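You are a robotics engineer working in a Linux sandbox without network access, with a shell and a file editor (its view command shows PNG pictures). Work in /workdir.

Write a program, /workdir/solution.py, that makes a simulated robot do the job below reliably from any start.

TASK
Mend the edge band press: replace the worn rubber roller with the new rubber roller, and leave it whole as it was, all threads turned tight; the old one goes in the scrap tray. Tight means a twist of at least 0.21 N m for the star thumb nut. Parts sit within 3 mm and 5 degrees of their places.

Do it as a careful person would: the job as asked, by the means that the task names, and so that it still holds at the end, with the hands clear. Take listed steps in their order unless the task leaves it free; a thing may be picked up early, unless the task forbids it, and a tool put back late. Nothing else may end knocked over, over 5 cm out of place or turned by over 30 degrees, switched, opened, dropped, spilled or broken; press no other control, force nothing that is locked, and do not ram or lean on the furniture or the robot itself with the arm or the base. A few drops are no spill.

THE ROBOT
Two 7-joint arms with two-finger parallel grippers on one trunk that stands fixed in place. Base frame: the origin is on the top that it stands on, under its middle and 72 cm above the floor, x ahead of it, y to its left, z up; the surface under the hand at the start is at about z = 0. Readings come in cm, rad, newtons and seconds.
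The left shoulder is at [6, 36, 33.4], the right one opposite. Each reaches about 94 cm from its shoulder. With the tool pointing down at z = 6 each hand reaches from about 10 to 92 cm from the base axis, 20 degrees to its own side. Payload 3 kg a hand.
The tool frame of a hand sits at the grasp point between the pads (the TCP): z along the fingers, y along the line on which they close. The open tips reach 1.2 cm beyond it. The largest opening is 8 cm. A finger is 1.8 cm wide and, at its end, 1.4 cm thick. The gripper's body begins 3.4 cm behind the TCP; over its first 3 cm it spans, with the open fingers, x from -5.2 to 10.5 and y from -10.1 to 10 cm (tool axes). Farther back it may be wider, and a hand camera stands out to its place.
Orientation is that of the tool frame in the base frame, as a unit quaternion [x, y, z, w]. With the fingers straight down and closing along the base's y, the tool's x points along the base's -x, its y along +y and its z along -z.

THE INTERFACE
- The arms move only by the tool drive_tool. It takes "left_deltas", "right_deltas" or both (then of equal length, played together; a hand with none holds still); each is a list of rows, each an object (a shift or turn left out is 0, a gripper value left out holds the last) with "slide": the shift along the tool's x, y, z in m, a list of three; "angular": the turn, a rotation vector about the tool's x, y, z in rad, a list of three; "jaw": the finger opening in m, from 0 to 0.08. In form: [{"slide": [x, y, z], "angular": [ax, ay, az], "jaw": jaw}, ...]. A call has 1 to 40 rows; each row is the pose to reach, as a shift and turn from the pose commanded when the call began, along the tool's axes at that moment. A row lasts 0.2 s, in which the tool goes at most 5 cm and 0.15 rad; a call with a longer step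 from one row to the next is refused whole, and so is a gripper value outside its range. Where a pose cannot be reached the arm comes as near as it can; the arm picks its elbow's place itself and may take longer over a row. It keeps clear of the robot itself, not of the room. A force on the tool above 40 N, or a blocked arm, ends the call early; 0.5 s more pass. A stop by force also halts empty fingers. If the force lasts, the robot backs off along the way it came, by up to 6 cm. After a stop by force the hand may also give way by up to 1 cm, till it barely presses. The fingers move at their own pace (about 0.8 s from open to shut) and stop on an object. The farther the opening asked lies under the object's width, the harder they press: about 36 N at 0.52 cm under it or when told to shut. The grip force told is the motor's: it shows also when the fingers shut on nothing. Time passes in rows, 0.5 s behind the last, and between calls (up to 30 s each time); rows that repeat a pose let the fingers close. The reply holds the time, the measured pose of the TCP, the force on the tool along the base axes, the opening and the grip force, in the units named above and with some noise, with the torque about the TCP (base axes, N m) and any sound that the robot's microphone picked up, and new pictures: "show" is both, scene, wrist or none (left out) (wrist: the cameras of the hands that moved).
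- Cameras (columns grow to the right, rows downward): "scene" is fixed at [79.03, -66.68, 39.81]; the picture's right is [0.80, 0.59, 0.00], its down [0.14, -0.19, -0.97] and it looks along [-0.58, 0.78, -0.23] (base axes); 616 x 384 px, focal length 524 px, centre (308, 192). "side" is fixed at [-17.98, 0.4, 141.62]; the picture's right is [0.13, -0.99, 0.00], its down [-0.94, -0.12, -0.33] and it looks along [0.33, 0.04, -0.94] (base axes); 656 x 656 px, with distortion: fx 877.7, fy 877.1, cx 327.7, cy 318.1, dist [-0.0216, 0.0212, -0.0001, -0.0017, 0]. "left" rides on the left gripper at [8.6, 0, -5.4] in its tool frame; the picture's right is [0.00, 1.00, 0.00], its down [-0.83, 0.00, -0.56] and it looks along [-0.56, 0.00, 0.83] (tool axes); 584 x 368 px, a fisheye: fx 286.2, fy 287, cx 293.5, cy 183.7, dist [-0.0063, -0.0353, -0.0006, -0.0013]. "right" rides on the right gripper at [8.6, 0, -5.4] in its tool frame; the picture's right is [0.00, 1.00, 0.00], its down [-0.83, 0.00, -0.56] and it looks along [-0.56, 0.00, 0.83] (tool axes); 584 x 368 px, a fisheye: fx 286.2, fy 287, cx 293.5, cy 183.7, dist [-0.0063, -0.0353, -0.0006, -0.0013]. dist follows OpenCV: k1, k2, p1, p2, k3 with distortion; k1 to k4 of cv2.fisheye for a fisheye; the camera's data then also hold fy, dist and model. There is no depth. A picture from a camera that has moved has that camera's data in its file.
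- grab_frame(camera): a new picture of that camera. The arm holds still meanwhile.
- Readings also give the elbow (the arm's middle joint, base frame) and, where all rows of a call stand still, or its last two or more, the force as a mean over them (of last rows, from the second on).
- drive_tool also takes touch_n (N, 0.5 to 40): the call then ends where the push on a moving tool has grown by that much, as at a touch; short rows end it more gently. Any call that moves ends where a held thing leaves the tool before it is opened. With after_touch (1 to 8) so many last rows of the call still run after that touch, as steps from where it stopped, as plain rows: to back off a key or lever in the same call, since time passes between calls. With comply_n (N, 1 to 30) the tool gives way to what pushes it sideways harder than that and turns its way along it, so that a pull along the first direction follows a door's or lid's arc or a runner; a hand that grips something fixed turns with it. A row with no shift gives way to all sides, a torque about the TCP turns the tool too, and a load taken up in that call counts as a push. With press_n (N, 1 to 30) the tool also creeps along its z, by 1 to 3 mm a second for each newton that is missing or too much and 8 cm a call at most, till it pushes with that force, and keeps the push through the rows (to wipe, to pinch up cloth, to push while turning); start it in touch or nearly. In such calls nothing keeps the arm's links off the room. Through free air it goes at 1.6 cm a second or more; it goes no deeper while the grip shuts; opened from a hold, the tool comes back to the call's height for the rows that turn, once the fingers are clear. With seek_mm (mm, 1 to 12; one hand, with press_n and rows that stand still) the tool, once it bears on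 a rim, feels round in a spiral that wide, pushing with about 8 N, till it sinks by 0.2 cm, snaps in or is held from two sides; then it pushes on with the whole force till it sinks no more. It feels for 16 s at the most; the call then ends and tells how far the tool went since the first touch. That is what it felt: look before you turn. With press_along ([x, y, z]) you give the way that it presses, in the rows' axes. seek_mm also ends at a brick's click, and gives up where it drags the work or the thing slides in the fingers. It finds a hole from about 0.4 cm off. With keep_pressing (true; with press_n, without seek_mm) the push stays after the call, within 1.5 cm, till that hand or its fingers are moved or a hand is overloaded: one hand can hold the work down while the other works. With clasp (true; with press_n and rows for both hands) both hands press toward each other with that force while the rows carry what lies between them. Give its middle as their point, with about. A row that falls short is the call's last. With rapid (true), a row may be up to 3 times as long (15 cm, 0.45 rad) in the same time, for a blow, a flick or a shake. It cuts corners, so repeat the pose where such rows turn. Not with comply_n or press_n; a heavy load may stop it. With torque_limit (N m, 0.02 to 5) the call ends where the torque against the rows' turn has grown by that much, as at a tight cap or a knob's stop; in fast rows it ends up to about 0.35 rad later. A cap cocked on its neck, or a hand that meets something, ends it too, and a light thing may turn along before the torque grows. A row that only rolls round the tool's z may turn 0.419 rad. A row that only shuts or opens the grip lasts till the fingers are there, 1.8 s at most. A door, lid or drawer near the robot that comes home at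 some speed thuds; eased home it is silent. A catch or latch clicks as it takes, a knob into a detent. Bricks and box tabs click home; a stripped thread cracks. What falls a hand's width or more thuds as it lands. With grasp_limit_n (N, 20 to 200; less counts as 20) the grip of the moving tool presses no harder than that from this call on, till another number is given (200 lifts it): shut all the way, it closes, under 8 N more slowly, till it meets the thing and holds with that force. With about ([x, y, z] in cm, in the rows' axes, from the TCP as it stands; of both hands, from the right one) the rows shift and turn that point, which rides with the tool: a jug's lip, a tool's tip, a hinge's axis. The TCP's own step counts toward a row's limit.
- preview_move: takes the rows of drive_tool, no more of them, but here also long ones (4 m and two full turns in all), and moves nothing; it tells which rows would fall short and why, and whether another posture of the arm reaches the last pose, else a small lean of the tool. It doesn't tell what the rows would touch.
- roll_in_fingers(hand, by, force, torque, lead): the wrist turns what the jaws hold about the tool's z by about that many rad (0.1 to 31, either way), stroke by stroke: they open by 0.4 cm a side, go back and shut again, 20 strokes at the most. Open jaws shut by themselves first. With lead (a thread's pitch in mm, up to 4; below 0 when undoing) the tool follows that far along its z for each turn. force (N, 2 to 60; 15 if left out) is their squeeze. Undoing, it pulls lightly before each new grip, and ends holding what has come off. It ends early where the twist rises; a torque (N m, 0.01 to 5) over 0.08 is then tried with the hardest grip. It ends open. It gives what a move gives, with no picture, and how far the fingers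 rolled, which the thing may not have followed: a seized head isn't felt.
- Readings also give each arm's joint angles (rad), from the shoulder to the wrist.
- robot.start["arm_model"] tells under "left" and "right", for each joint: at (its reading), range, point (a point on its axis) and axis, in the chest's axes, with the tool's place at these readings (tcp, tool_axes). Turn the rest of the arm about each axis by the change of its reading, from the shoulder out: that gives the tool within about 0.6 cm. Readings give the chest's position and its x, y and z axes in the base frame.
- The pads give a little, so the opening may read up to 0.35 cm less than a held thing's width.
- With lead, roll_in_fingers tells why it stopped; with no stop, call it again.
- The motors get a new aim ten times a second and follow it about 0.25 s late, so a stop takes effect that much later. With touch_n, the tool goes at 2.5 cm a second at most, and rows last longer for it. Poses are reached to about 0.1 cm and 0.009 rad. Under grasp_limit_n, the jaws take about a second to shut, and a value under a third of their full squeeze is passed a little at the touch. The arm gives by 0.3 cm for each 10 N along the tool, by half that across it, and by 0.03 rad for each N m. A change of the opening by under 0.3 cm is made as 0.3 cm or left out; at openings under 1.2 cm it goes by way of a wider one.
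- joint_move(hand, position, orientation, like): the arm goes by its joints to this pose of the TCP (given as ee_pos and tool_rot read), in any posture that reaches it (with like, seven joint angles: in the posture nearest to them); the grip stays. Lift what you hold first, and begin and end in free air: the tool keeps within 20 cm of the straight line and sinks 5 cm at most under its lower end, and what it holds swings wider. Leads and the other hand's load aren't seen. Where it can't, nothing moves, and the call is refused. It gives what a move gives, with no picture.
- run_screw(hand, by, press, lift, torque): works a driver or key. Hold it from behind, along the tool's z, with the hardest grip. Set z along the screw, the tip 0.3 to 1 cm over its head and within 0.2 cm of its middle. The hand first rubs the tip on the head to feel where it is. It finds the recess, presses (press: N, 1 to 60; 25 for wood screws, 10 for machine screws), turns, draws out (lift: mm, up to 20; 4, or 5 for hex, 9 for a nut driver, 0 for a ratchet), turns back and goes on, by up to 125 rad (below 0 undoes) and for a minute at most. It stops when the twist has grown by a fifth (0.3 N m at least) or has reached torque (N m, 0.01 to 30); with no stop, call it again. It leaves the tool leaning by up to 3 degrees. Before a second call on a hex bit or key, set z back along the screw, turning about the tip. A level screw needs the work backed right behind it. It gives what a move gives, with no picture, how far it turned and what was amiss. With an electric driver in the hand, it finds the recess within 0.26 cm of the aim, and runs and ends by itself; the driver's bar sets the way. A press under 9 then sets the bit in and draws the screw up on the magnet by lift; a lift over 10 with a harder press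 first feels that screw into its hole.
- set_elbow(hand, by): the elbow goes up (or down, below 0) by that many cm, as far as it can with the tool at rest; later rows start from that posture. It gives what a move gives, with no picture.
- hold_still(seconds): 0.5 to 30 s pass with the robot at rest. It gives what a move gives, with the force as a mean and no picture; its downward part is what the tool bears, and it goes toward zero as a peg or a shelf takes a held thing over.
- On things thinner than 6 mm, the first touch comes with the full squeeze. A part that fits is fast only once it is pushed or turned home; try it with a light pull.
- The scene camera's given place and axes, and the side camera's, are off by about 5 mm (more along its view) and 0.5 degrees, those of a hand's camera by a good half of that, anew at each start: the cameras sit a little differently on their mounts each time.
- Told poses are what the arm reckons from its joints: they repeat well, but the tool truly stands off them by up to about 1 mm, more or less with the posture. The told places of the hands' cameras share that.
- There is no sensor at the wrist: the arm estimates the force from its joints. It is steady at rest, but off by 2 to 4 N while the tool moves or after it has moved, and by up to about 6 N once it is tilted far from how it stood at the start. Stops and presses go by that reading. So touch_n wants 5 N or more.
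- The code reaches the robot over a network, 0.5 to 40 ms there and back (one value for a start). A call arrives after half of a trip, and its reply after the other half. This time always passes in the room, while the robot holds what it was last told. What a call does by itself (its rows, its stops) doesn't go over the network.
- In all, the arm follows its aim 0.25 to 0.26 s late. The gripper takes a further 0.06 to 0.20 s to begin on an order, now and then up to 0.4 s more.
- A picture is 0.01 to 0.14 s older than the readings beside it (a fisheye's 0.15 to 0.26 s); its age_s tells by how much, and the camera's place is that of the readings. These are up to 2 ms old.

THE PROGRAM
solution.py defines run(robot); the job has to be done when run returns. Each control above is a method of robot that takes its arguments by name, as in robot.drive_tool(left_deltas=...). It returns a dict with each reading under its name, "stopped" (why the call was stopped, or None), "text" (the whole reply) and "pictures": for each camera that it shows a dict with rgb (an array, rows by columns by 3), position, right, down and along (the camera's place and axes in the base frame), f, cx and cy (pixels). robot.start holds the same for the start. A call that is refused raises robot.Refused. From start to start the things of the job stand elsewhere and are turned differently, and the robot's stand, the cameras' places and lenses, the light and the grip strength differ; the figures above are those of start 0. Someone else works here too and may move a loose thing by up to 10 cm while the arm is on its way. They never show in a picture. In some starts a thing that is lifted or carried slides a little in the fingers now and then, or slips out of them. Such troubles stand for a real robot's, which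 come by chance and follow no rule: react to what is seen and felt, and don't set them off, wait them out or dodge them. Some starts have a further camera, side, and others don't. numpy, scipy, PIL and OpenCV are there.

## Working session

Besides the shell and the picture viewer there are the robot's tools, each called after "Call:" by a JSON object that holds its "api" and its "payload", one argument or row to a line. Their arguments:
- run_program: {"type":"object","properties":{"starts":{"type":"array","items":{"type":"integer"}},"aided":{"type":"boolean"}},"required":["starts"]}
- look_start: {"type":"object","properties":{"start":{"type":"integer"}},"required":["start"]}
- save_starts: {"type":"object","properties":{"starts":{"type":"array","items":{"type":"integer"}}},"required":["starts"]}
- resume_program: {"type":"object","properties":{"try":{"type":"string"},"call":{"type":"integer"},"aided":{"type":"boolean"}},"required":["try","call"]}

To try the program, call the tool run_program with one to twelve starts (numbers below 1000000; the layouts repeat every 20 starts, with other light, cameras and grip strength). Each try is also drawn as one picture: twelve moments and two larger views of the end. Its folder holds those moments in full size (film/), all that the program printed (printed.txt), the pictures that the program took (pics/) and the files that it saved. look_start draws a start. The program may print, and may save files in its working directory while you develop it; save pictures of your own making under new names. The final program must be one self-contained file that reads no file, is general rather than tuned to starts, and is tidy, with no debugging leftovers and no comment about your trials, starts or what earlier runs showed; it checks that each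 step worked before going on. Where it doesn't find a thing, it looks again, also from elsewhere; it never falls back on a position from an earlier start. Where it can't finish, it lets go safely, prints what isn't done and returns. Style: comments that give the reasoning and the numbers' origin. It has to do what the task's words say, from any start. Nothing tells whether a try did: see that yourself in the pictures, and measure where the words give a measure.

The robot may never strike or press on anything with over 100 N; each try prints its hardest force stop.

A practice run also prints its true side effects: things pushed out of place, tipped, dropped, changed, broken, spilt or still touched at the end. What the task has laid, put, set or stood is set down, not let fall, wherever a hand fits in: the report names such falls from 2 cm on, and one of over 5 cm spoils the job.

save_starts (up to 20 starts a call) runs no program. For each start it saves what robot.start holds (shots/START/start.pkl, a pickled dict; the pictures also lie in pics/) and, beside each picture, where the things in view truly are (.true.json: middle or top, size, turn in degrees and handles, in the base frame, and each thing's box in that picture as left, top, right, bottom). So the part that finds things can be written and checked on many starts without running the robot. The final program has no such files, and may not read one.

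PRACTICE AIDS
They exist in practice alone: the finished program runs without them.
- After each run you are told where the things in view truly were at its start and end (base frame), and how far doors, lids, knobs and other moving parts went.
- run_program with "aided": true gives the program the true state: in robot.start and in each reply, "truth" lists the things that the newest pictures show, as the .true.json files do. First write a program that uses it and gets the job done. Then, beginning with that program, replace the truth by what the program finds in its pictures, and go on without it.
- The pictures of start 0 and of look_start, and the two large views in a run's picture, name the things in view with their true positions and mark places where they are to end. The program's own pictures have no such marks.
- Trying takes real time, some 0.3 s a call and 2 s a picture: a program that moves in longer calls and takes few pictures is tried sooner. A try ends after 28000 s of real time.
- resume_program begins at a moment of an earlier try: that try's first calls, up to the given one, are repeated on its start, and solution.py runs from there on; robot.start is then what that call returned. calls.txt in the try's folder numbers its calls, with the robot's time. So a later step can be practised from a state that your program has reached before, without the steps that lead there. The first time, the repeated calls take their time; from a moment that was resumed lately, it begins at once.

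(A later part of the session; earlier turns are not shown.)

View /workdir/pics/scene_a.png

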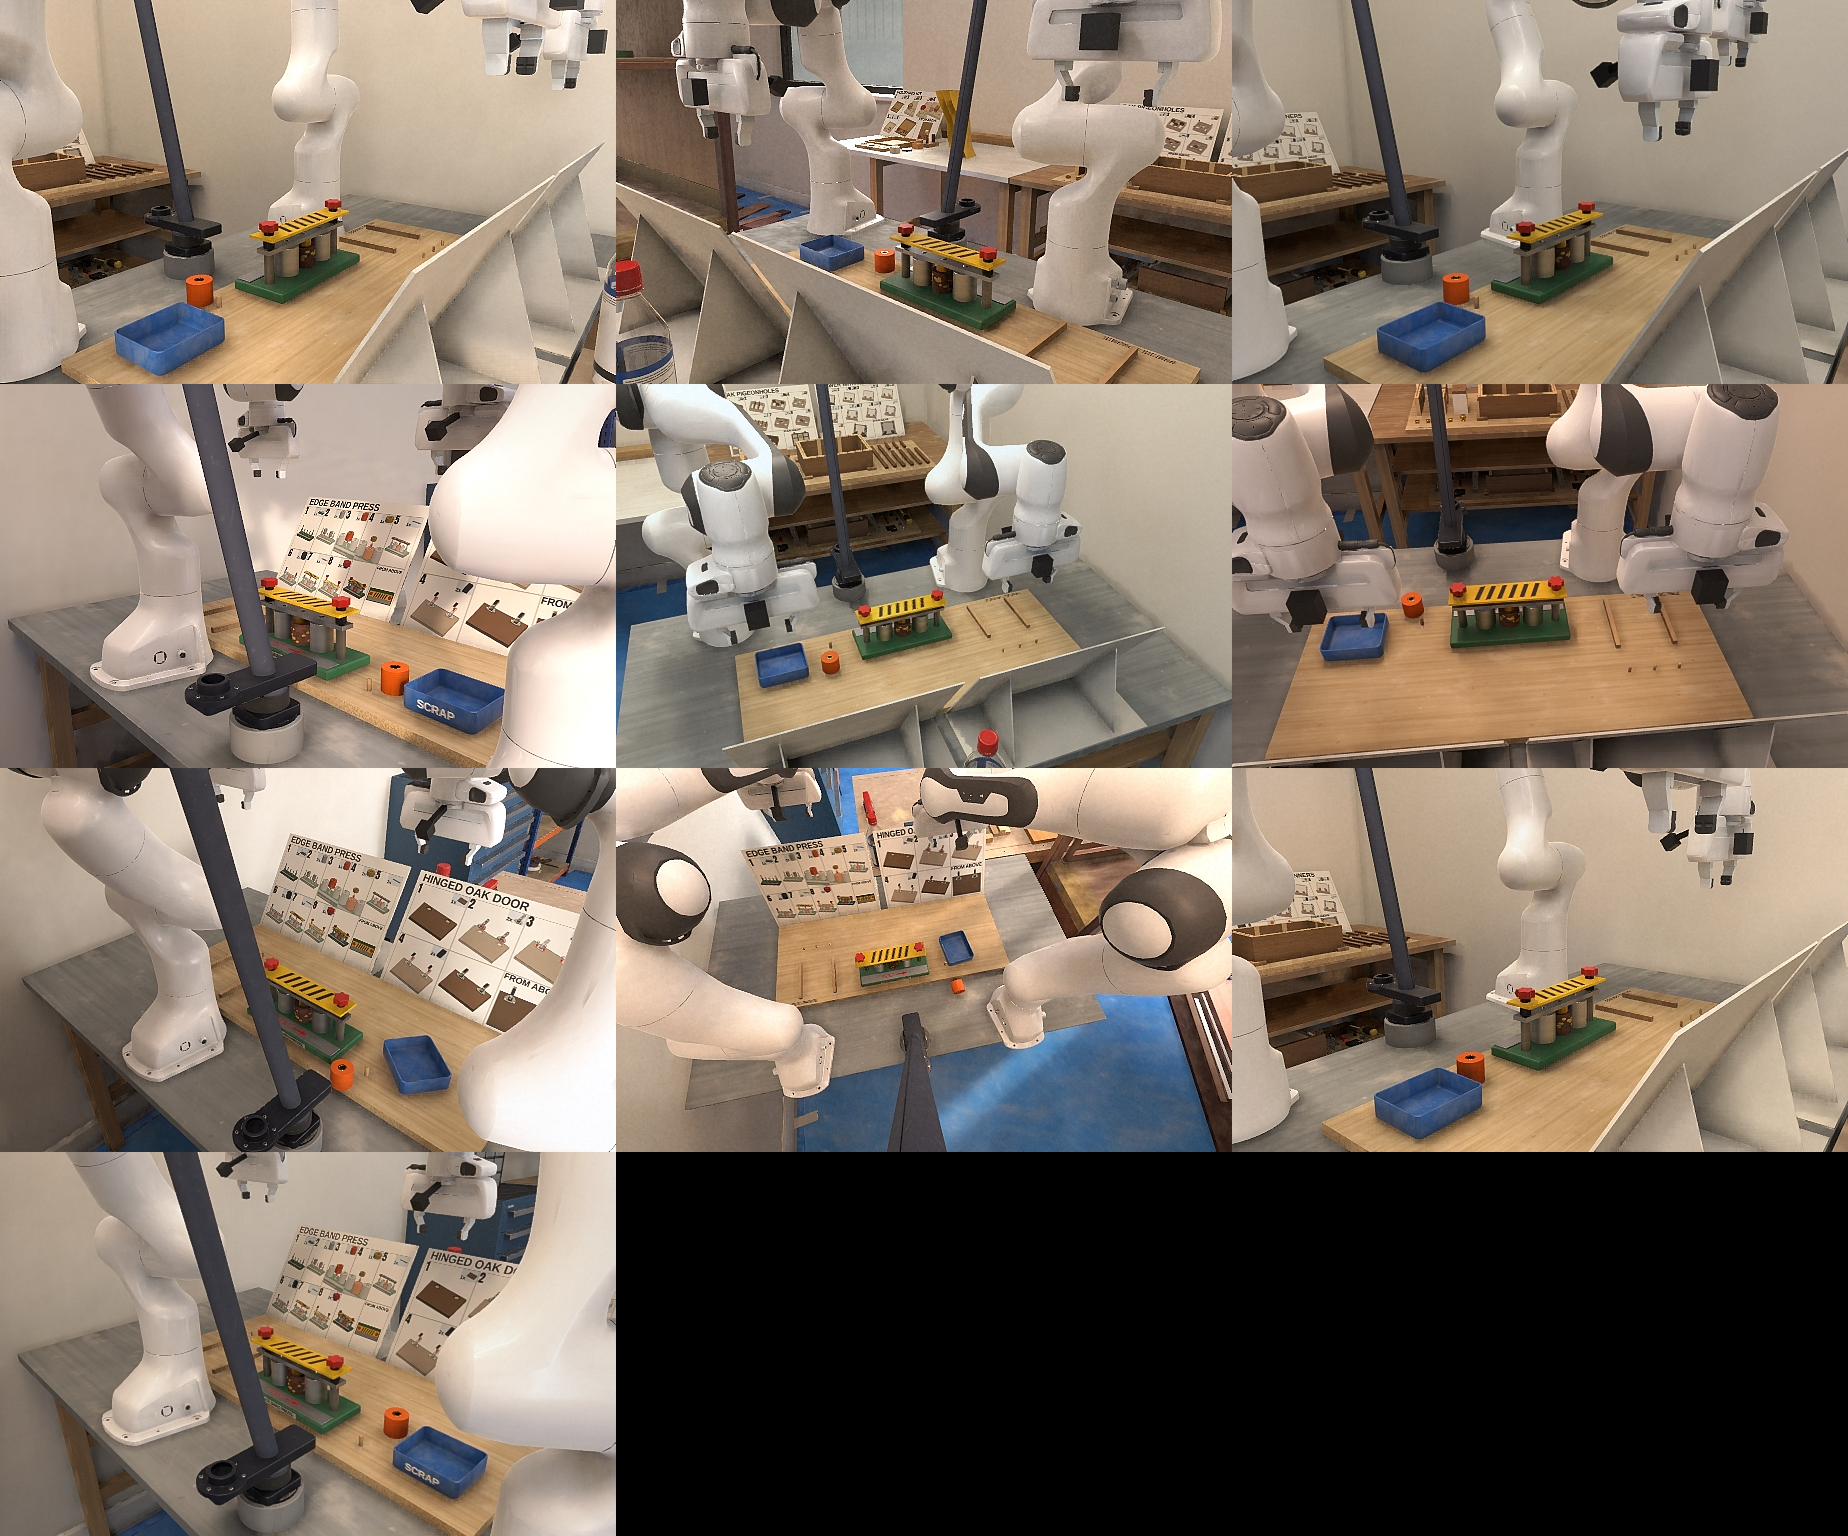

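View /workdir/pics/scene_b.png

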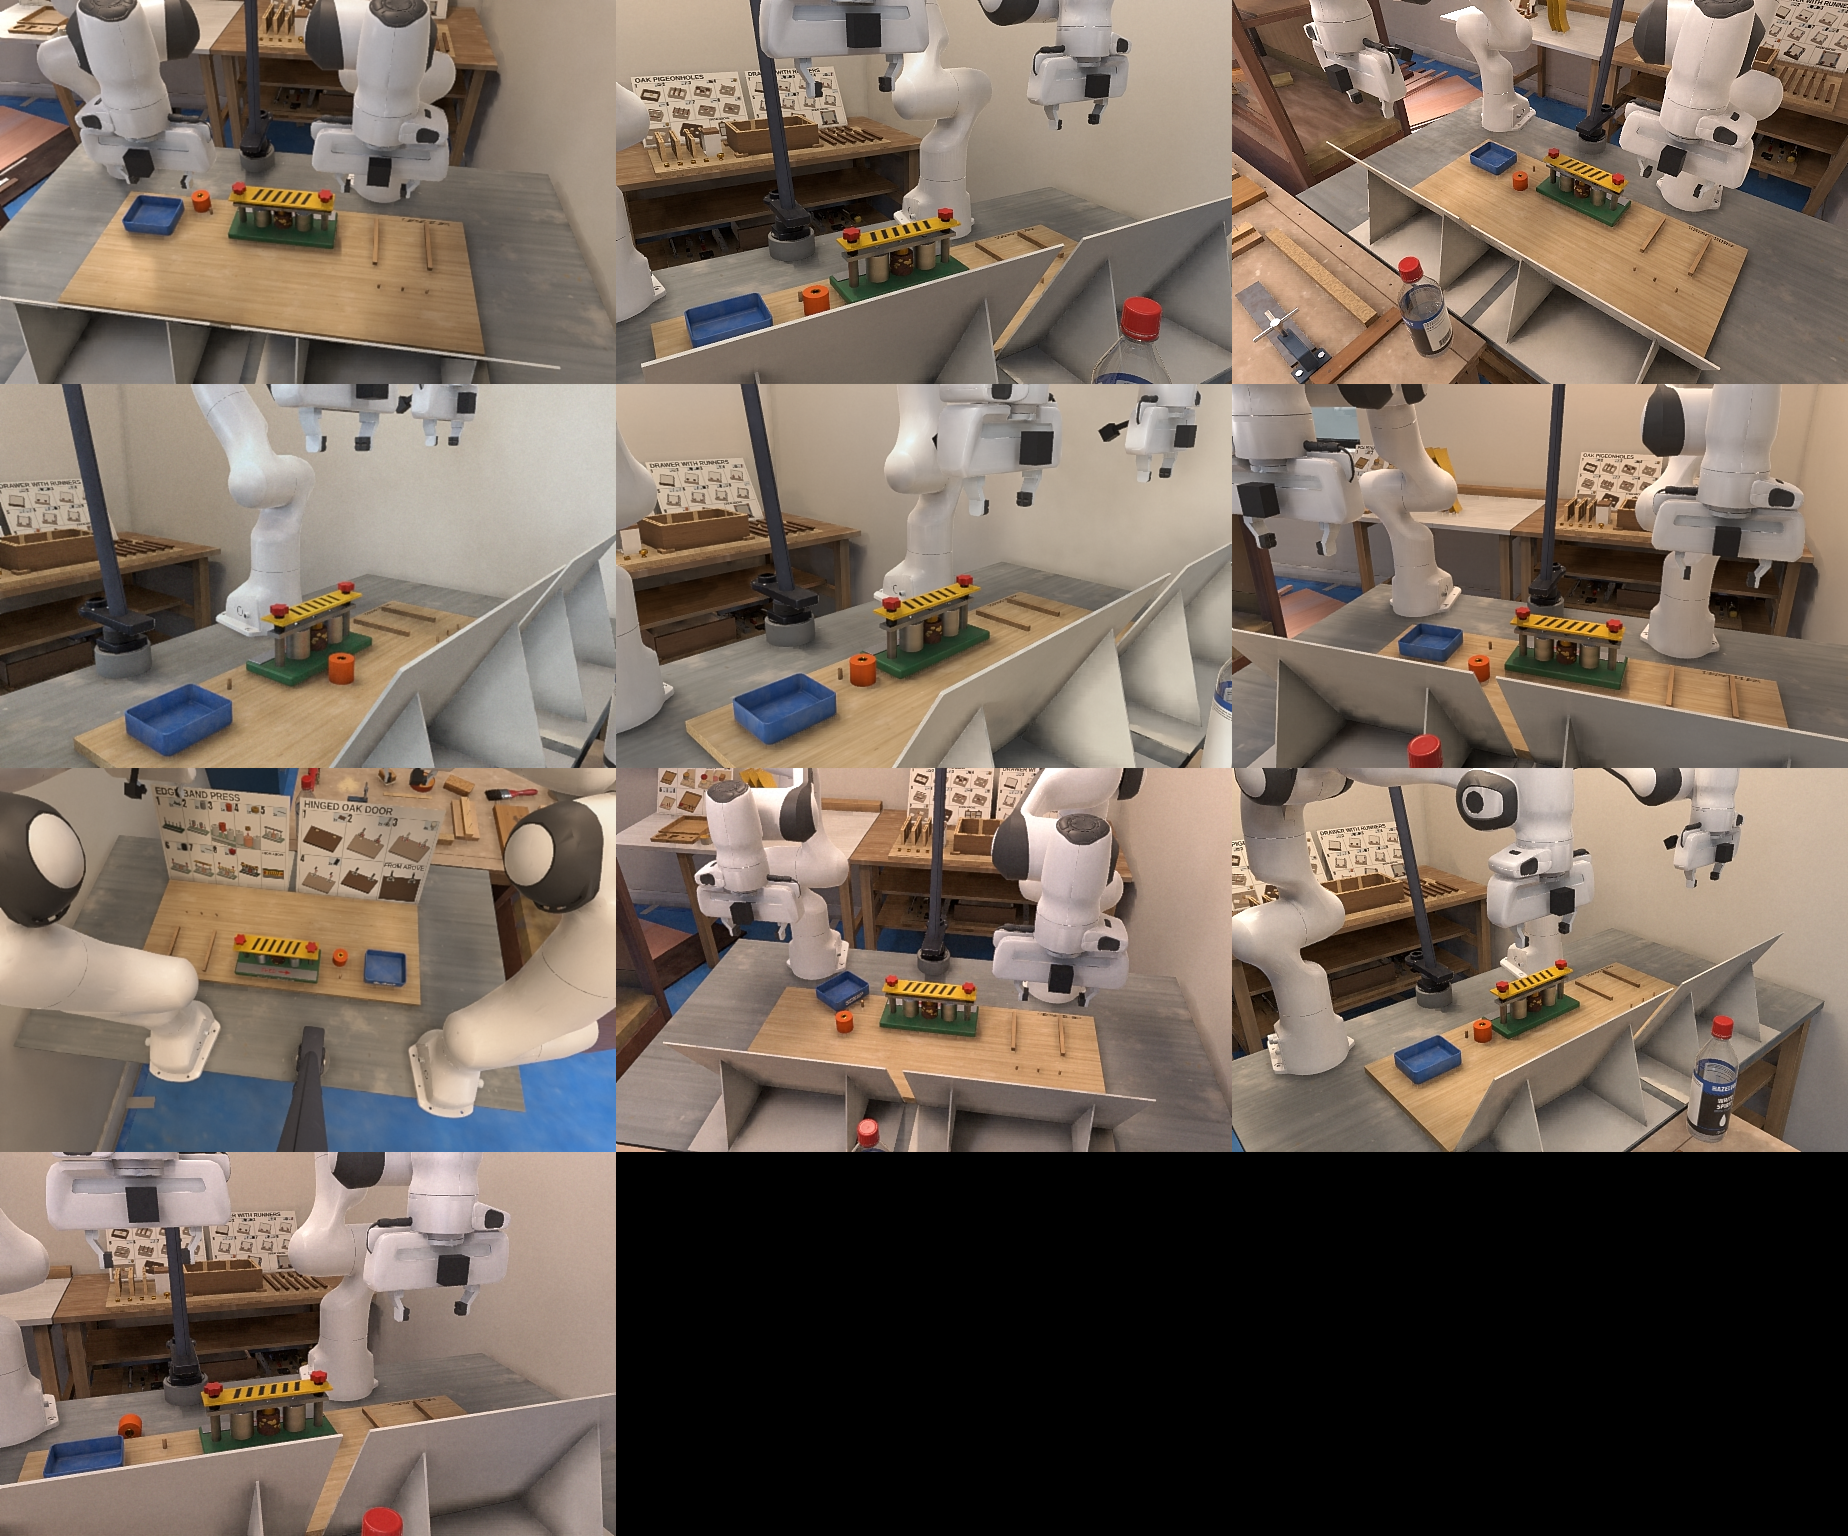

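```bash
cd /workdir; python - <<'E'
from PIL import Image
import json
W=Image.new('RGB',(1600,800))
for i,s in enumerate((7,19)):
    im=Image.open(f'/workdir/shots/{s}/pics/000_side.png'); print(im.size)
    im.thumbnail((800,800)); im=im.resize((800,int(800*im.size[1]/im.size[0])),Image.LANCZOS)
    W.paste(im,(800*i,0))
W.save('pics/t.png')
E
```

```text
(656, 656)
(656, 656)
```

View /workdir/pics/t.png

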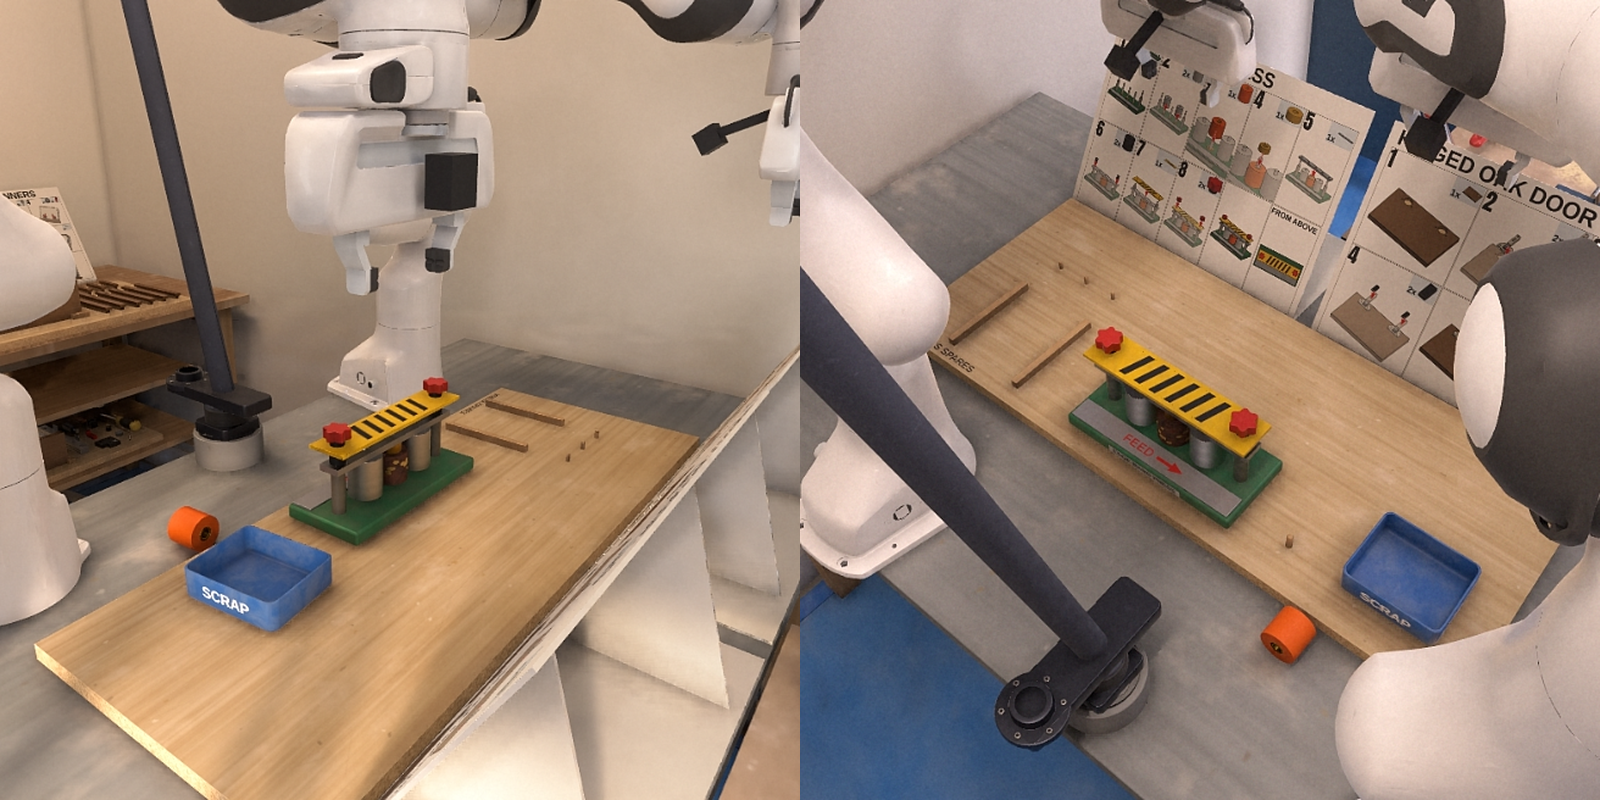

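```bash
mkdir -p /workdir/dev && cd /workdir && cat > dev/base0.py <<'E'
import numpy as np, math
from scipy.spatial.transform import Rotation as Rot
def down(yaw, tilt=0.0):
    R0=np.array([[-1,0,0],[0,1,0],[0,0,-1.]])
    return Rot.from_euler('z',yaw,degrees=True).as_matrix()@R0@Rot.from_euler('y',tilt,degrees=True).as_matrix()
class B:
    def __init__(s,robot):
        s.r=robot; s.last=robot.start
    def pose(s,h):
        return np.array(s.last[h+'_ee_pos'],float), Rot.from_quat(s.last[h+'_tool_rot']).as_matrix()
    def call(s,name,**k):
        s.last=getattr(s.r,name)(**k); return s.last
    def rows(s,h,p,R,step=4.0,ang=0.13,jaw=None,hold=1):
        p0,R0=s.pose(h)
        if R is None: R=R0
        d=R0.T@(np.array(p,float)-p0); rv=Rot.from_matrix(R0.T@R).as_rotvec()
        n=max(1,int(math.ceil(max(np.linalg.norm(d)/step,np.linalg.norm(rv)/ang))))
        rows=[]
        for i in list(range(1,n+1))+[n]*hold:
            r={'slide':list(map(float,d*i/n/100)),'angular':list(map(float,rv*i/n))}
            if jaw is not None: r['jaw']=jaw/100
            rows.append(r)
        return rows
    def move(s,h,p,R=None,step=4.0,ang=0.13,jaw=None,hold=1,**k):
        rows=s.rows(h,p,R,step,ang,jaw,hold)[:40]
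        r=s.call('drive_tool',**{h+'_deltas':rows},**k)
        q,Q=s.pose(h)
        e=Rot.from_matrix(Q.T@R).magnitude() if R is not None else 0
        print(h,'to',np.round(p,2),'err',np.round(q-p,2),round(e,4),'F',r[h+'_force'],'T',r[h+'_wrist_torque'],'gap',r[h+'_finger_gap'],r[h+'_finger_force'],'q',r[h+'_joint angles'],r['stopped'])
        return r
    def jaw(s,h,w,**k):
        r=s.call('drive_tool',**{h+'_deltas':[{'jaw':w/100}]*3},**k)
        print(h,'jaw',w,'pos',r[h+'_ee_pos'],'F',r[h+'_force'],'T',r[h+'_wrist_torque'],'gap',r[h+'_finger_gap'],r[h+'_finger_force'],r['stopped'])
        return r
    def pic(s,c):
        r=s.r.grab_frame(camera=c); return r
E
cat dev/base0.py > solution.py; cat >> solution.py <<'E'
def run(robot):
    b=B(robot)
    C=np.array([27.9,13.0,0])
    b.move('left',[35,45,38],down(0))
    b.move('right',[38,13,38],down(0)); r=b.pic('right'); print(r.keys()); print(r['text']); print(r.get('truth'))
    b.move('right',[30,13,22],down(0)); r=b.pic('right'); print(b.last['text'])
    b.move('right',[27.9,3.2,18],down(0)); b.pic('right')
    b.move('right',[27.9,3.2,18],down(90)); b.pic('right')
    b.move('right',[27.9,13,20],down(90)); b.pic('right')
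    b.move('right',[27.9,13,20],down(0)); 
    b.move('right',[27.9,13,20],down(-90)); b.pic('right')
    b.move('right',[30,-10,25],down(0)); b.pic('right')
    b.move('right',[35,-30,35],down(0))
    b.move('left',[40,40,25],down(0)); b.pic('left')
    b.move('left',[48,36,22],down(0,-25)); b.pic('left')
    b.move('left',[48,36,22],down(0,25)); b.pic('left')
E
```

```text
(no output)
```

Call:
{"api": "run_program", "payload": {
  "starts": [2],
  "aided": true
}}

```text
start 2: the program ran to its end; ended at 29 s after 23 calls; force stops 0; side effects: none; picture: runs/002_start2/film.png
truly, at the start (base frame, cm): steel roller middle [27.9, 18.0, 6.8], turned -90.0 degrees; steel roller middle [27.9, 8.0, 6.8], turned -90.0 degrees; new rubber roller middle [19.8, -5.6, 3.8], turned -106.0 degrees; brass collar middle [27.9, 13.0, 8.8], turned -90.0 degrees; roller yoke middle [27.9, 13.0, 9.8], turned -90.0 degrees; spacer sleeve middle [27.9, 22.8, 11.1], turned -90.0 degrees; spacer sleeve middle [27.9, 3.2, 11.1], turned -90.0 degrees; finger guard middle [27.9, 13.0, 12.3], turned -90.0 degrees; star thumb nut middle [27.9, 22.8, 13.6], turned -90.0 degrees; star thumb nut middle [27.9, 3.2, 13.6], turned -90.0 degrees; worn rubber roller middle [27.9, 13.0, 6.2], turned -90.0 degrees; scrap top [28.9, -19.0, 2.2], turned -90.0 degrees; hinge leaflet middle [64.4, -9.5, 13.3], turned -90.0 degrees; lid middle [81.0, 11.0, 23.6], turned 70.0 degrees; white spirit bottle middle [81.0, 11.0, 12.2], turned 70.0 degrees; press leaflet middle [64.4, 35.5, 13.3], turned -90.0 degrees
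truly, at the end (base frame, cm): steel roller middle [27.9, 18.0, 6.8], turned -90.0 degrees; steel roller middle [27.9, 8.0, 6.8], turned -90.0 degrees; new rubber roller middle [19.8, -5.6, 3.8], turned -106.0 degrees; brass collar middle [27.9, 13.0, 8.8], turned -90.0 degrees; roller yoke middle [27.9, 13.0, 9.8], turned -90.0 degrees; spacer sleeve middle [27.9, 22.8, 11.1], turned -90.0 degrees; spacer sleeve middle [27.9, 3.2, 11.1], turned -90.0 degrees; finger guard middle [27.9, 13.0, 12.3], turned -90.0 degrees; star thumb nut middle [27.9, 22.8, 13.6], turned -90.0 degrees; star thumb nut middle [27.9, 3.2, 13.6], turned -90.0 degrees; worn rubber roller middle [27.9, 13.0, 6.2], turned -90.0 degrees; scrap top [28.9, -19.0, 2.2], turned -90.0 degrees; press leaflet middle [64.4, 35.5, 13.3], turned -90.0 degrees; press job board middle [36.9, 13.0, 1.9], turned -90.0 degrees; scrap tray middle [28.9, -19.0, 3.6], turned -90.0 degrees; press base middle [27.4, 13.0, 7.8], turned -90.0 degrees
07, 0.04, 0.1] gap 8.01 0.1 q [0.773, 0.147, 0.347, 2.204, -0.07, 0.801, 1.164] None
time: 5.4
left_ee_pos: [34.99, 45.0, 37.99]
left_tool_rot: [0.0, 1.0, 0.0, 0.0]
left_force: [-0.3, -0.5, 0.0]
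left_wrist_torque: [0.14, -0.21, -0.05]
left_finger_gap: 8.01
left_finger_force: 0.0
left_joint angles: [-0.145, -0.833, -0.126, 2.663, -0.096, 1.309, -0.204]
left_elbow: [-11.79, 34.42, 60.7]
right_ee_pos: [30.03, 13.02, 22.03]
right_tool_rot: [0.0, 1.0, 0.0, 0.0]
right_force: [1.3, 0.6, 0.9]
right_wrist_torque: [-0.07, 0.04, 0.1]
right_finger_gap: 8.01
right_finger_force: 0.1
right_joint angles: [0.773, 0.147, 0.347, 2.204, -0.07, 0.801, 1.164]
right_elbow: [12.81, -25.39, 63.51]
right joints allow a turn about the tool's z of: [0.873, -4.887]
chest position: [-0.0, 0.01, 33.4]
chest axes: [[1.0, 0.0, 0.0], [0.0, 1.0, 0.0], [0.0, 0.0, 1.0]]
right to [27.9  3.2 18. ] err [-0.05 -0.03 -0.05] 0.0 F [1.3, -1.3, 0.3] T [0.13, 0.03, 0.12] gap 8.01 0.0 q [0.73, -0.037, 0.335, 2.562, 0.023, 0.614, 1.047] None
right to [27.9  3.2 18. ] err [0.   0.08 0.08] 0.0049 F [0.2, 0.1, 0.2] T [-0.1, 0.05, 0.08] gap 8.01 0.0 q [0.752, -0.037, 0.312, 2.557, 0.024, 0.616, -0.531] None
right to [27.9 13.  20. ] err [ 0.01 -0.01 -0.12] 0.0028 F [-0.1, -0.7, 0.7] T [0.16, -0.16, -0.07] gap 8.01 0.0 q [0.801, 0.161, 0.353, 2.253, -0.086, 0.74, -0.36] None
right to [27.9 13.  20. ] err [ 0.02 -0.05  0.07] 0.0035 F [0.4, -0.4, -0.1] T [-0.03, -0.05, 0.04] gap 8.01 0.0 q [0.909, 0.15, 0.241, 2.253, -0.054, 0.74, 1.19] None
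right to [27.9 13.  20. ] err [0.   0.09 0.05] 0.0115 F [0.9, -0.4, 0.5] T [0.03, 0.0, 0.09] gap 8.01 0.0 q [2.489, 0.826, -1.45, 2.173, 0.962, 1.098, 2.072] None
right to [ 30 -10  25] err [-0.02 -0.04 -0.04] 0.0049 F [0.5, -0.4, 0.0] T [0.11, -0.01, -0.13] gap 8.01 0.1 q [2.855, 1.005, -2.044, 2.712, 0.918, 1.241, 0.12] None
right to [ 35 -30  35] err [0.02 0.03 0.03] 0.0049 F [0.7, -0.5, 0.9] T [0.08, -0.05, -0.11] gap 8.01 0.0 q [2.374, 1.197, -2.398, 2.697, 0.684, 1.532, -0.473] None
left to [40 40 25] err [ 0.05 -0.01 -0.03] 0.002 F [-1.2, 0.7, -0.4] T [-0.07, -0.11, -0.02] gap 8.01 0.0 q [-0.066, -0.529, -0.052, 2.82, -0.037, 0.852, -0.089] None
left to [48 36 22] err [-0.02  0.    0.09] 0.0037 F [0.3, -0.6, -0.6] T [0.06, -0.14, 0.0] gap 8.01 0.0 q [-0.003, -0.297, 0.007, 2.904, 0.014, 0.101, -0.007] None
left to [48 36 22] err [-0.01  0.05  0.  ] 0.0109 F [-1.7, -0.2, 0.1] T [0.17, -0.11, 0.12] gap 8.01 0.1 q [-0.017, 0.023, 0.016, 2.304, -0.002, 1.241, 0.0] None
```

```bash
cd /workdir; ls runs/002_start2 runs/002_start2/pics; head -c 2500 runs/002_start2/printed.txt; echo; cat runs/002_start2/calls.txt | cut -c1-150 | head -30
cat > dev/mont.py <<'E'
import sys,glob
from PIL import Image, ImageDraw
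def mont(files,out,cols=3,scale=1.0,crop=None):
    ims=[Image.open(f).convert('RGB') for f in files]
    if crop: ims=[i.crop(crop) for i in ims]
    ims=[i.resize((int(i.size[0]*scale),int(i.size[1]*scale)),Image.LANCZOS) for i in ims]
    w=max(i.size[0] for i in ims);h=max(i.size[1] for i in ims)
    W=Image.new('RGB',(w*min(cols,len(ims)),h*((len(ims)+cols-1)//cols)))
    for k,(i,f) in enumerate(zip(ims,files)):
        ImageDraw.Draw(i).text((3,3),'/'.join(f.split('/')[-3::2]),fill=(0,255,0))
        W.paste(i,((k%cols)*w,(k//cols)*h))
    W.save(out)
if __name__=='__main__':
    import argparse
    a=argparse.ArgumentParser(); a.add_argument('f',nargs='+'); a.add_argument('-c',type=int,default=3); a.add_argument('-s',type=float,default=1); a.add_argument('-k',default=None); a.add_argument('-o',default='/workdir/pics/t.png')
    a=a.parse_args(); mont(a.f,a.o,a.c,a.s,tuple(map(int,a.k.split(','))) if a.k else None)
E
python dev/mont.py $(ls runs/002_start2/pics/*.png | grep -v /000_) 
```

```text
runs/002_start2:
calls.txt
film
film.png
pics
printed.txt
solution.py

runs/002_start2/pics:
000_left.json
000_left.png
000_right.json
000_right.png
000_scene.json
000_scene.png
000_side.json
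000_side.png
003_right.json
003_right.png
006_right.json
006_right.png
008_right.json
008_right.png
010_right.json
010_right.png
013_right.json
013_right.png
017_right.json
017_right.png
019_right.json
019_right.png
023_left.json
023_left.png
025_left.json
025_left.png
028_left.json
028_left.png
left to [35 45 38] err [ 0.   -0.01  0.  ] 0.0 F [-0.5, -0.5, 0.0] T [0.14, -0.23, -0.05] gap 8.01 0.0 q [-0.145, -0.833, -0.126, 2.663, -0.096, 1.307, -0.204] None
right to [38 13 38] err [ 0.02 -0.04 -0.02] 0.002 F [1.4, -0.8, 0.0] T [0.14, 0.02, -0.01] gap 8.01 0.1 q [0.71, 0.086, 0.291, 1.84, -0.028, 1.22, 1.011] None
dict_keys(['stopped', 'text', 'taken', 'truth', 'pictures'])
taken
[{'name': 'steel roller', 'centre': [27.9, 18.0, 6.8], 'size': [4.4, 4.2, 5.2], 'yaw': -90.0, 'tilt': 0, 'foot_top_z': [4.2, 9.4]}, {'name': 'steel roller', 'centre': [27.9, 8.0, 6.8], 'size': [4.4, 4.2, 5.2], 'yaw': -90.0, 'tilt': 0, 'foot_top_z': [4.2, 9.4]}, {'name': 'new rubber roller', 'centre': [19.8, -5.6, 3.8], 'size': [4.4, 4.4, 4.0], 'yaw': -106.0, 'tilt': 0, 'foot_top_z': [1.8, 5.8]}, {'name': 'brass collar', 'centre': [27.9, 13.0, 8.8], 'size': [2.8, 2.7, 1.2], 'yaw': -90.0, 'tilt': 0, 'foot_top_z': [8.2, 9.4]}, {'name': 'roller yoke', 'centre': [27.9, 13.0, 9.8], 'size': [22.8, 2.8, 0.8], 'yaw': -90.0, 'tilt': 0, 'foot_top_z': [9.4, 10.2]}, {'name': 'spacer sleeve', 'centre': [27.9, 22.8, 11.1], 'size': [2.0, 1.9, 1.8], 'yaw': -90.0, 'tilt': 0, 'foot_top_z': [10.2, 12.0]}, {'name': 'spacer sleeve', 'centre': [27.9, 3.2, 11.1], 'size': [2.0, 1.9, 1.8], 'yaw': -90.0, 'tilt': 0, 'foot_top_z': [10.2, 12.0]}, {'name': 'finger guard', 'centre': [27.9, 13.0, 12.3], 'size': [23.6, 5.2, 0.5], 'yaw': -90.0, 'tilt': 0, 'foot_top_z': [12.0, 12.5]}, {'name': 'star thumb nut', 'centre': [27.9, 22.8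, 13.6], 'size': [3.2, 3.2, 2.1], 'yaw': -90.0, 'tilt': 0, 'foot_top_z': [12.5, 14.6]}, {'name': 'star thumb nut', 'centre': [27.9, 3.2, 13.6], 'size': [3.2, 3.2, 2.1], 'yaw': -90.0, 'tilt': 0, 'foot_top_z': [12.5, 14.6]}, {'name': 'worn rubber roller', 'centre': [27.9, 13.0, 6.2], 'size': [4.4, 4.4, 4.0], 'yaw': -90.0, 'tilt': 0, 'foot_top_z': [4.2, 8.2]}, {'name': 'scrap', 'top': [28.9, -19.0, 2.2], 'size': [11.4, 9.4], 'yaw': -90.0}, {'name': 'press base', 'centre': [27.4, 13.0, 7.8], 'size': [25.0, 11.0, 12.0], 'yaw': -90.0, 'tilt': 0, 'foot_top_z': [1.8, 13.8]}, {'name': 'press job board', 'centre': [36.9, 13.0, 1.9], 'size': [86.0, 35.0, 3.8], 'yaw': -90.0, 'tilt': 0, 'foot_top_z': [0.0, 3.8]}, {'name': 'press leaflet', 'centre': [64.4, 35.5, 13.3], 'size': [42.0, 19.3, 26.5], 'yaw': -90.0, 'tilt': 0, 'foot_top_z': [0.0, 26.5]}]
right to [30 13 22] err [0.03 0.02 0.03] 0.0 F [1.3, 0.6, 0.9] T [-0.07, 0.04, 0.1] gap 8.01 0.1 q [0.773, 0.147, 0.347, 2.204, -0.07, 0.801, 1.164]
1 1.8 s drive_tool
2 3.7 s drive_tool
3 3.7 s grab_frame
4 5.4 s drive_tool
5 5.4 s grab_frame
6 6.7 s drive_tool
7 6.7 s grab_frame
8 10.1 s drive_tool
9 10.1 s grab_frame
10 11.4 s drive_tool
11 11.4 s grab_frame
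12 14.7 s drive_tool
13 18.4 s drive_tool
14 18.4 s grab_frame
15 21.6 s drive_tool
16 21.6 s grab_frame
17 23.5 s drive_tool
18 25.0 s drive_tool
19 25.0 s grab_frame
20 26.5 s drive_tool
21 26.5 s grab_frame
22 28.7 s drive_tool
23 28.7 s grab_frame
```

View /workdir/pics/t.png

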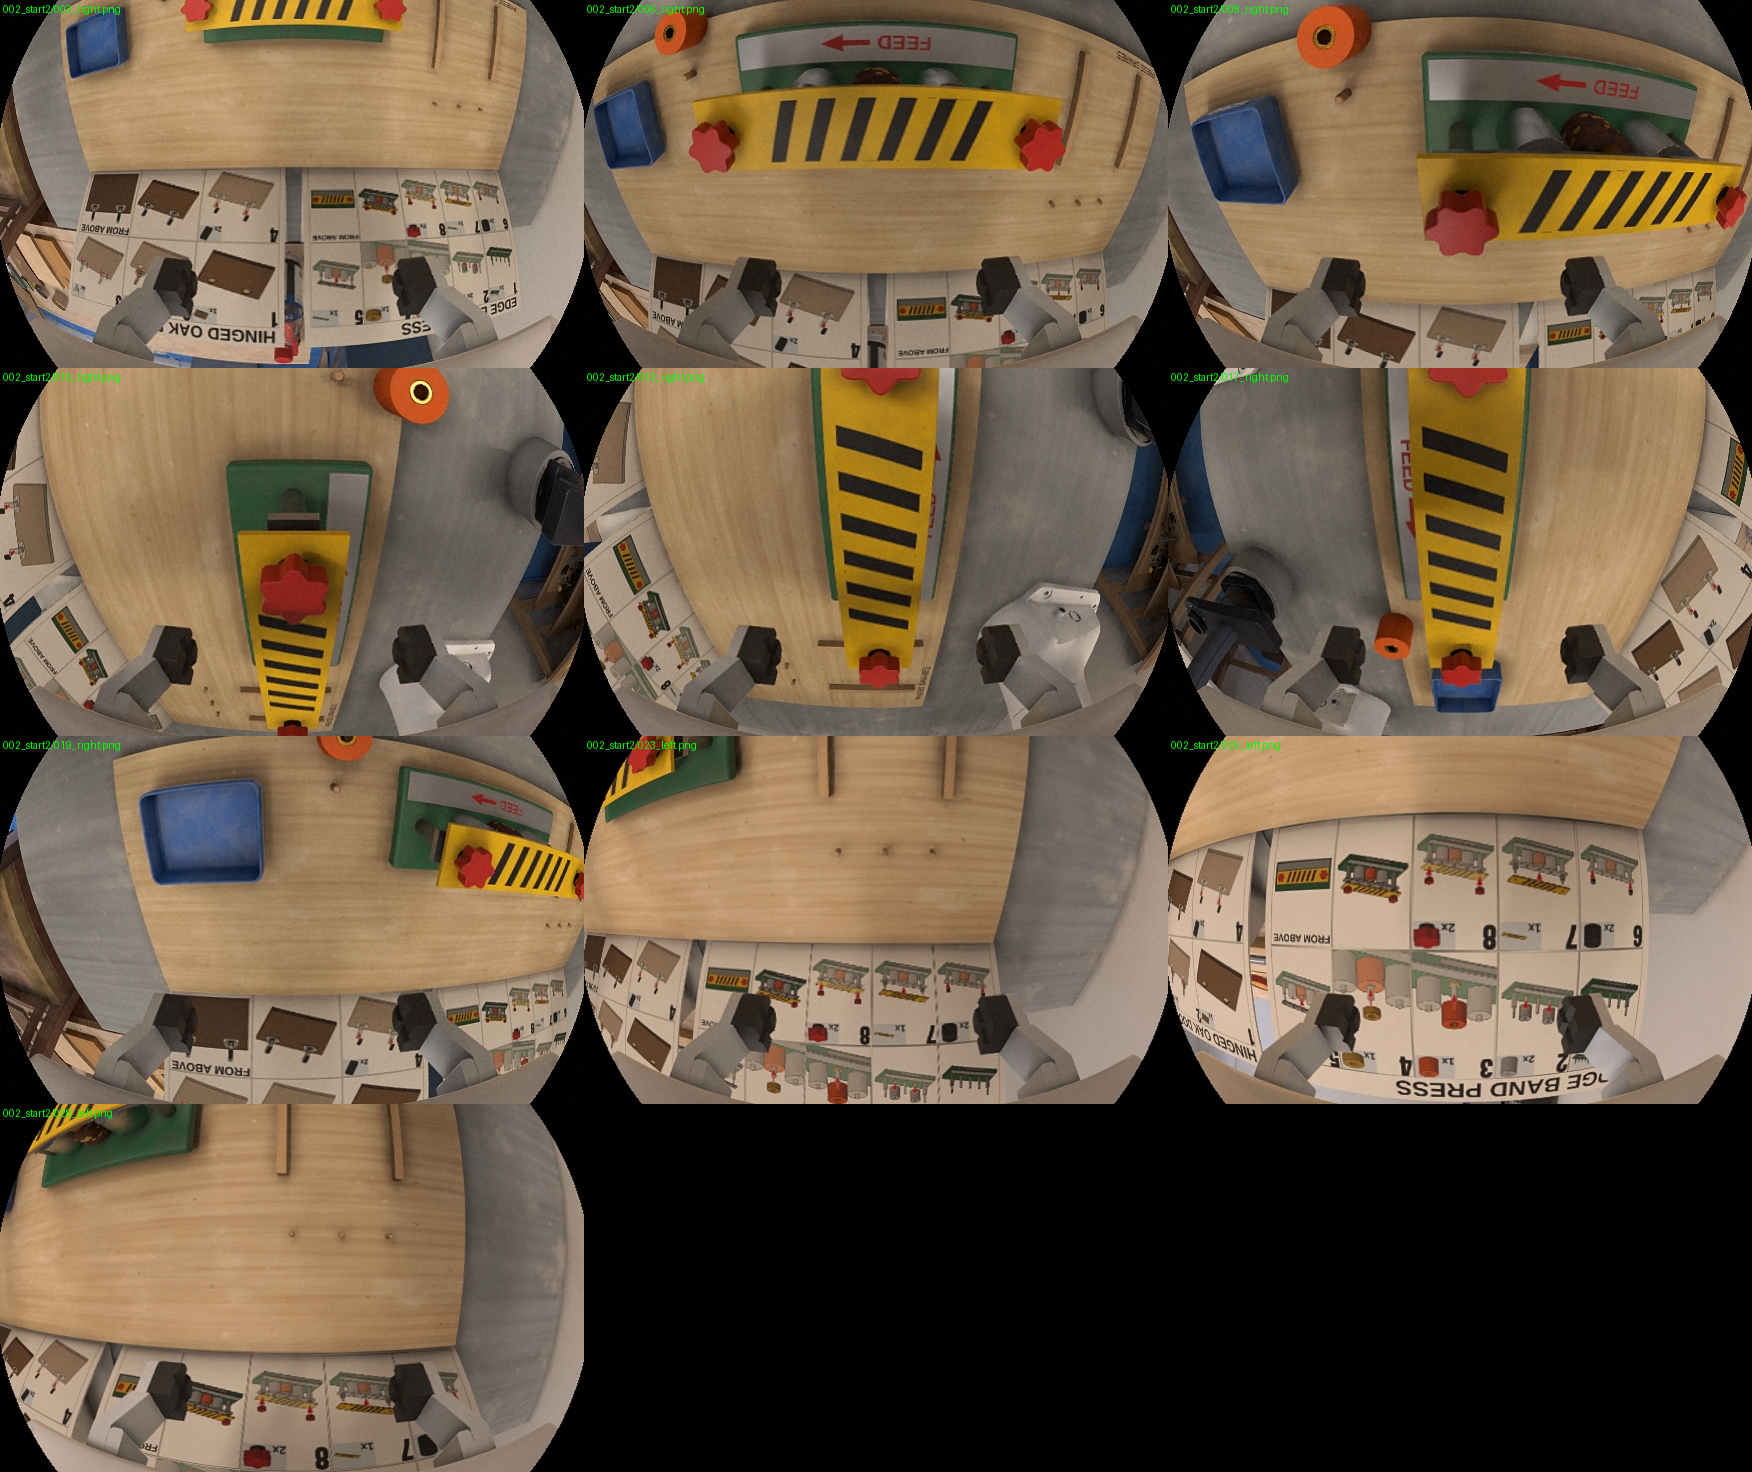

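```bash
cd /workdir; cat dev/base0.py > solution.py; cat >> solution.py <<'E'
import time
def tr(r,name):
    print([ (t['centre'],t['yaw'],t['tilt']) for t in r.get('truth',[]) if t['name']==name])
def run(robot):
    b=B(robot)
    b.move('left',[35,45,38],down(0))
    b.move('right',[27.9,3.2,25],down(60))
    b.move('right',[27.9,3.2,18],down(60),jaw=5); b.pic('right')
    b.move('right',[27.9,3.2,14.3],down(60),step=1); b.pic('right')
    b.jaw('right',2.0,grasp_limit_n=20); tr(b.pic('right'),'star thumb nut')
    b.jaw('right',4.0,grasp_limit_n=200)
    for i in range(4):
        r=b.call('roll_in_fingers',hand='right',by=-12.56,force=30,lead=-1.25)
        print({k:v for k,v in r.items() if not k.startswith('left') and k not in ('text','truth','pictures')}); print(r['text'][-600:] if i==0 else '')
        tr(b.pic('right'),'star thumb nut')
E
```

```text
(no output)
```

Call:
{"api": "run_program", "payload": {
  "starts": [2],
  "aided": true
}}

```text
start 2: the program ran to its end; ended at 206 s after 17 calls; force stops 0; side effects: bp nut1 is still touched; picture: runs/003_start2/film.png
truly, at the start (base frame, cm): steel roller middle [27.9, 18.0, 6.8], turned -90.0 degrees; steel roller middle [27.9, 8.0, 6.8], turned -90.0 degrees; new rubber roller middle [19.8, -5.6, 3.8], turned -106.0 degrees; brass collar middle [27.9, 13.0, 8.8], turned -90.0 degrees; roller yoke middle [27.9, 13.0, 9.8], turned -90.0 degrees; spacer sleeve middle [27.9, 22.8, 11.1], turned -90.0 degrees; spacer sleeve middle [27.9, 3.2, 11.1], turned -90.0 degrees; finger guard middle [27.9, 13.0, 12.3], turned -90.0 degrees; star thumb nut middle [27.9, 22.8, 13.6], turned -90.0 degrees; star thumb nut middle [27.9, 3.2, 13.6], turned -90.0 degrees; worn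 rubber roller middle [27.9, 13.0, 6.2], turned -90.0 degrees; scrap top [28.9, -19.0, 2.2], turned -90.0 degrees; hinge leaflet middle [64.4, -9.5, 13.3], turned -90.0 degrees; lid middle [81.0, 11.0, 23.6], turned 70.0 degrees; white spirit bottle middle [81.0, 11.0, 12.2], turned 70.0 degrees; press leaflet middle [64.4, 35.5, 13.3], turned -90.0 degrees
truly, at the end (base frame, cm): steel roller middle [27.9, 18.0, 6.8], turned -90.0 degrees; steel roller middle [27.9, 8.0, 6.8], turned -90.0 degrees; new rubber roller middle [19.8, -5.6, 3.8], turned -106.0 degrees; brass collar middle [27.9, 13.0, 8.8], turned -90.0 degrees; roller yoke middle [27.9, 13.0, 9.8], turned -90.0 degrees; spacer sleeve middle [27.9, 22.8, 11.1], turned -90.0 degrees; spacer sleeve middle [27.9, 3.2, 11.1], turned -90.0 degrees; finger guard middle [27.9, 13.0, 12.3], turned -90.0 degrees; star thumb nut middle [27.9, 22.8, 13.6], turned -90.0 degrees; star thumb nut middle [27.8, 3.2, 14.8], turned 98.0 degrees; worn rubber roller middle [27.9, 13.0, 6.2], turned -90.0 degrees; scrap top [28.9, -19.0, 2.2], turned -90.0 degrees; press base middle [27.4, 13.0, 7.8], turned -90.0 degrees; press job board middle [36.9, 13.0, 1.9], turned -90.0 degrees; scrap tray middle [28.9, -19.0, 3.6], turned -90.0 degrees; hinge leaflet middle [64.4, -9.5, 13.3], turned -90.0 degrees
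orce: 0.1
left_joint angles: [-0.145, -0.833, -0.126, 2.663, -0.096, 1.309, -0.204]
left_elbow: [-11.79, 34.42, 60.7]
right_ee_pos: [27.92, 3.23, 14.55]
right_tool_rot: [0.866, 0.501, -0.003, -0.002]
right_force: [0.8, -0.1, 0.8]
right_mean force: [0.78, -0.06, 0.93]
right_wrist_torque: [-0.06, 0.19, -0.01]
right_finger_gap: 4.84
right_finger_force: 0.1
right_joint angles: [0.436, 0.068, 0.614, 2.566, -0.065, 0.525, -3.086]
right_elbow: [12.0, -27.89, 64.51]
chest position: [-0.0, 0.01, 33.4]
chest axes: [[1.0, 0.0, 0.0], [0.0, 1.0, 0.0], [0.0, 0.0, 1.0]]
fingers rolled: -12.566
strokes: 5
[([27.9, 22.8, 13.6], -90.0, 0), ([27.9, 3.2, 13.8], -90.0, 0)]
{'stopped': None, 'time': 125.7, 'right_ee_pos': [27.89, 3.2, 14.76], 'right_tool_rot': [0.867, 0.499, -0.002, 0.004], 'right_force': [-0.7, -0.7, 0.5], 'right_mean force': [-0.61, -0.66, 0.55], 'right_wrist_torque': [0.07, -0.17, 0.08], 'right_finger_gap': 4.84, 'right_finger_force': 0.1, 'right_joint angles': [0.387, 0.065, 0.665, 2.564, -0.089, 0.538, -3.058], 'right_elbow': [11.99, -28.1, 64.5], 'chest position': [-0.0, 0.01, 33.4], 'chest axes': [[1.0, 0.0, 0.0], [0.0, 1.0, 0.0], [0.0, 0.0, 1.0]], 'fingers rolled': -12.566, 'strokes': 5}

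[([27.9, 22.8, 13.6], -90.0, 0), ([27.9, 3.2, 14.1], -91.0, 0)]
{'stopped': None, 'time': 187.8, 'right_ee_pos': [27.88, 3.16, 15.02], 'right_tool_rot': [0.868, 0.497, 0.001, -0.001], 'right_force': [0.9, -0.2, -0.1], 'right_mean force': [0.86, -0.19, -0.08], 'right_wrist_torque': [0.01, -0.02, -0.03], 'right_finger_gap': 4.84, 'right_finger_force': 0.1, 'right_joint angles': [0.384, 0.051, 0.67, 2.573, -0.063, 0.529, -3.075], 'right_elbow': [11.6, -28.2, 64.6], 'chest position': [-0.0, 0.01, 33.4], 'chest axes': [[1.0, 0.0, 0.0], [0.0, 1.0, 0.0], [0.0, 0.0, 1.0]], 'fingers rolled': -12.566, 'strokes': 5}

[([27.9, 22.8, 13.6], -90.0, 0), ([27.9, 3.2, 14.3], -92.0, 0)]
{'stopped': 'it has come off its thread and is still held', 'time': 205.8, 'right_ee_pos': [27.82, 3.17, 15.51], 'right_tool_rot': [0.821, 0.571, 0.0, -0.002], 'right_force': [0.0, -0.2, -0.4], 'right_wrist_torque': [0.11, -0.07, 0.1], 'right_finger_gap': 3.12, 'right_finger_force': 27.0, 'right_joint angles': [0.375, 0.033, 0.681, 2.571, -0.033, 0.543, -3.272], 'right_elbow': [11.01, -28.4, 64.8], 'chest position': [-0.0, 0.01, 33.4], 'chest axes': [[1.0, 0.0, 0.0], [0.0, 1.0, 0.0], [0.0, 0.0, 1.0]], 'fingers rolled': -3.316, 'strokes': 2}

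[([27.9, 22.8, 13.6], -90.0, 0), ([27.8, 3.2, 14.8], 98.0, 0)]
```

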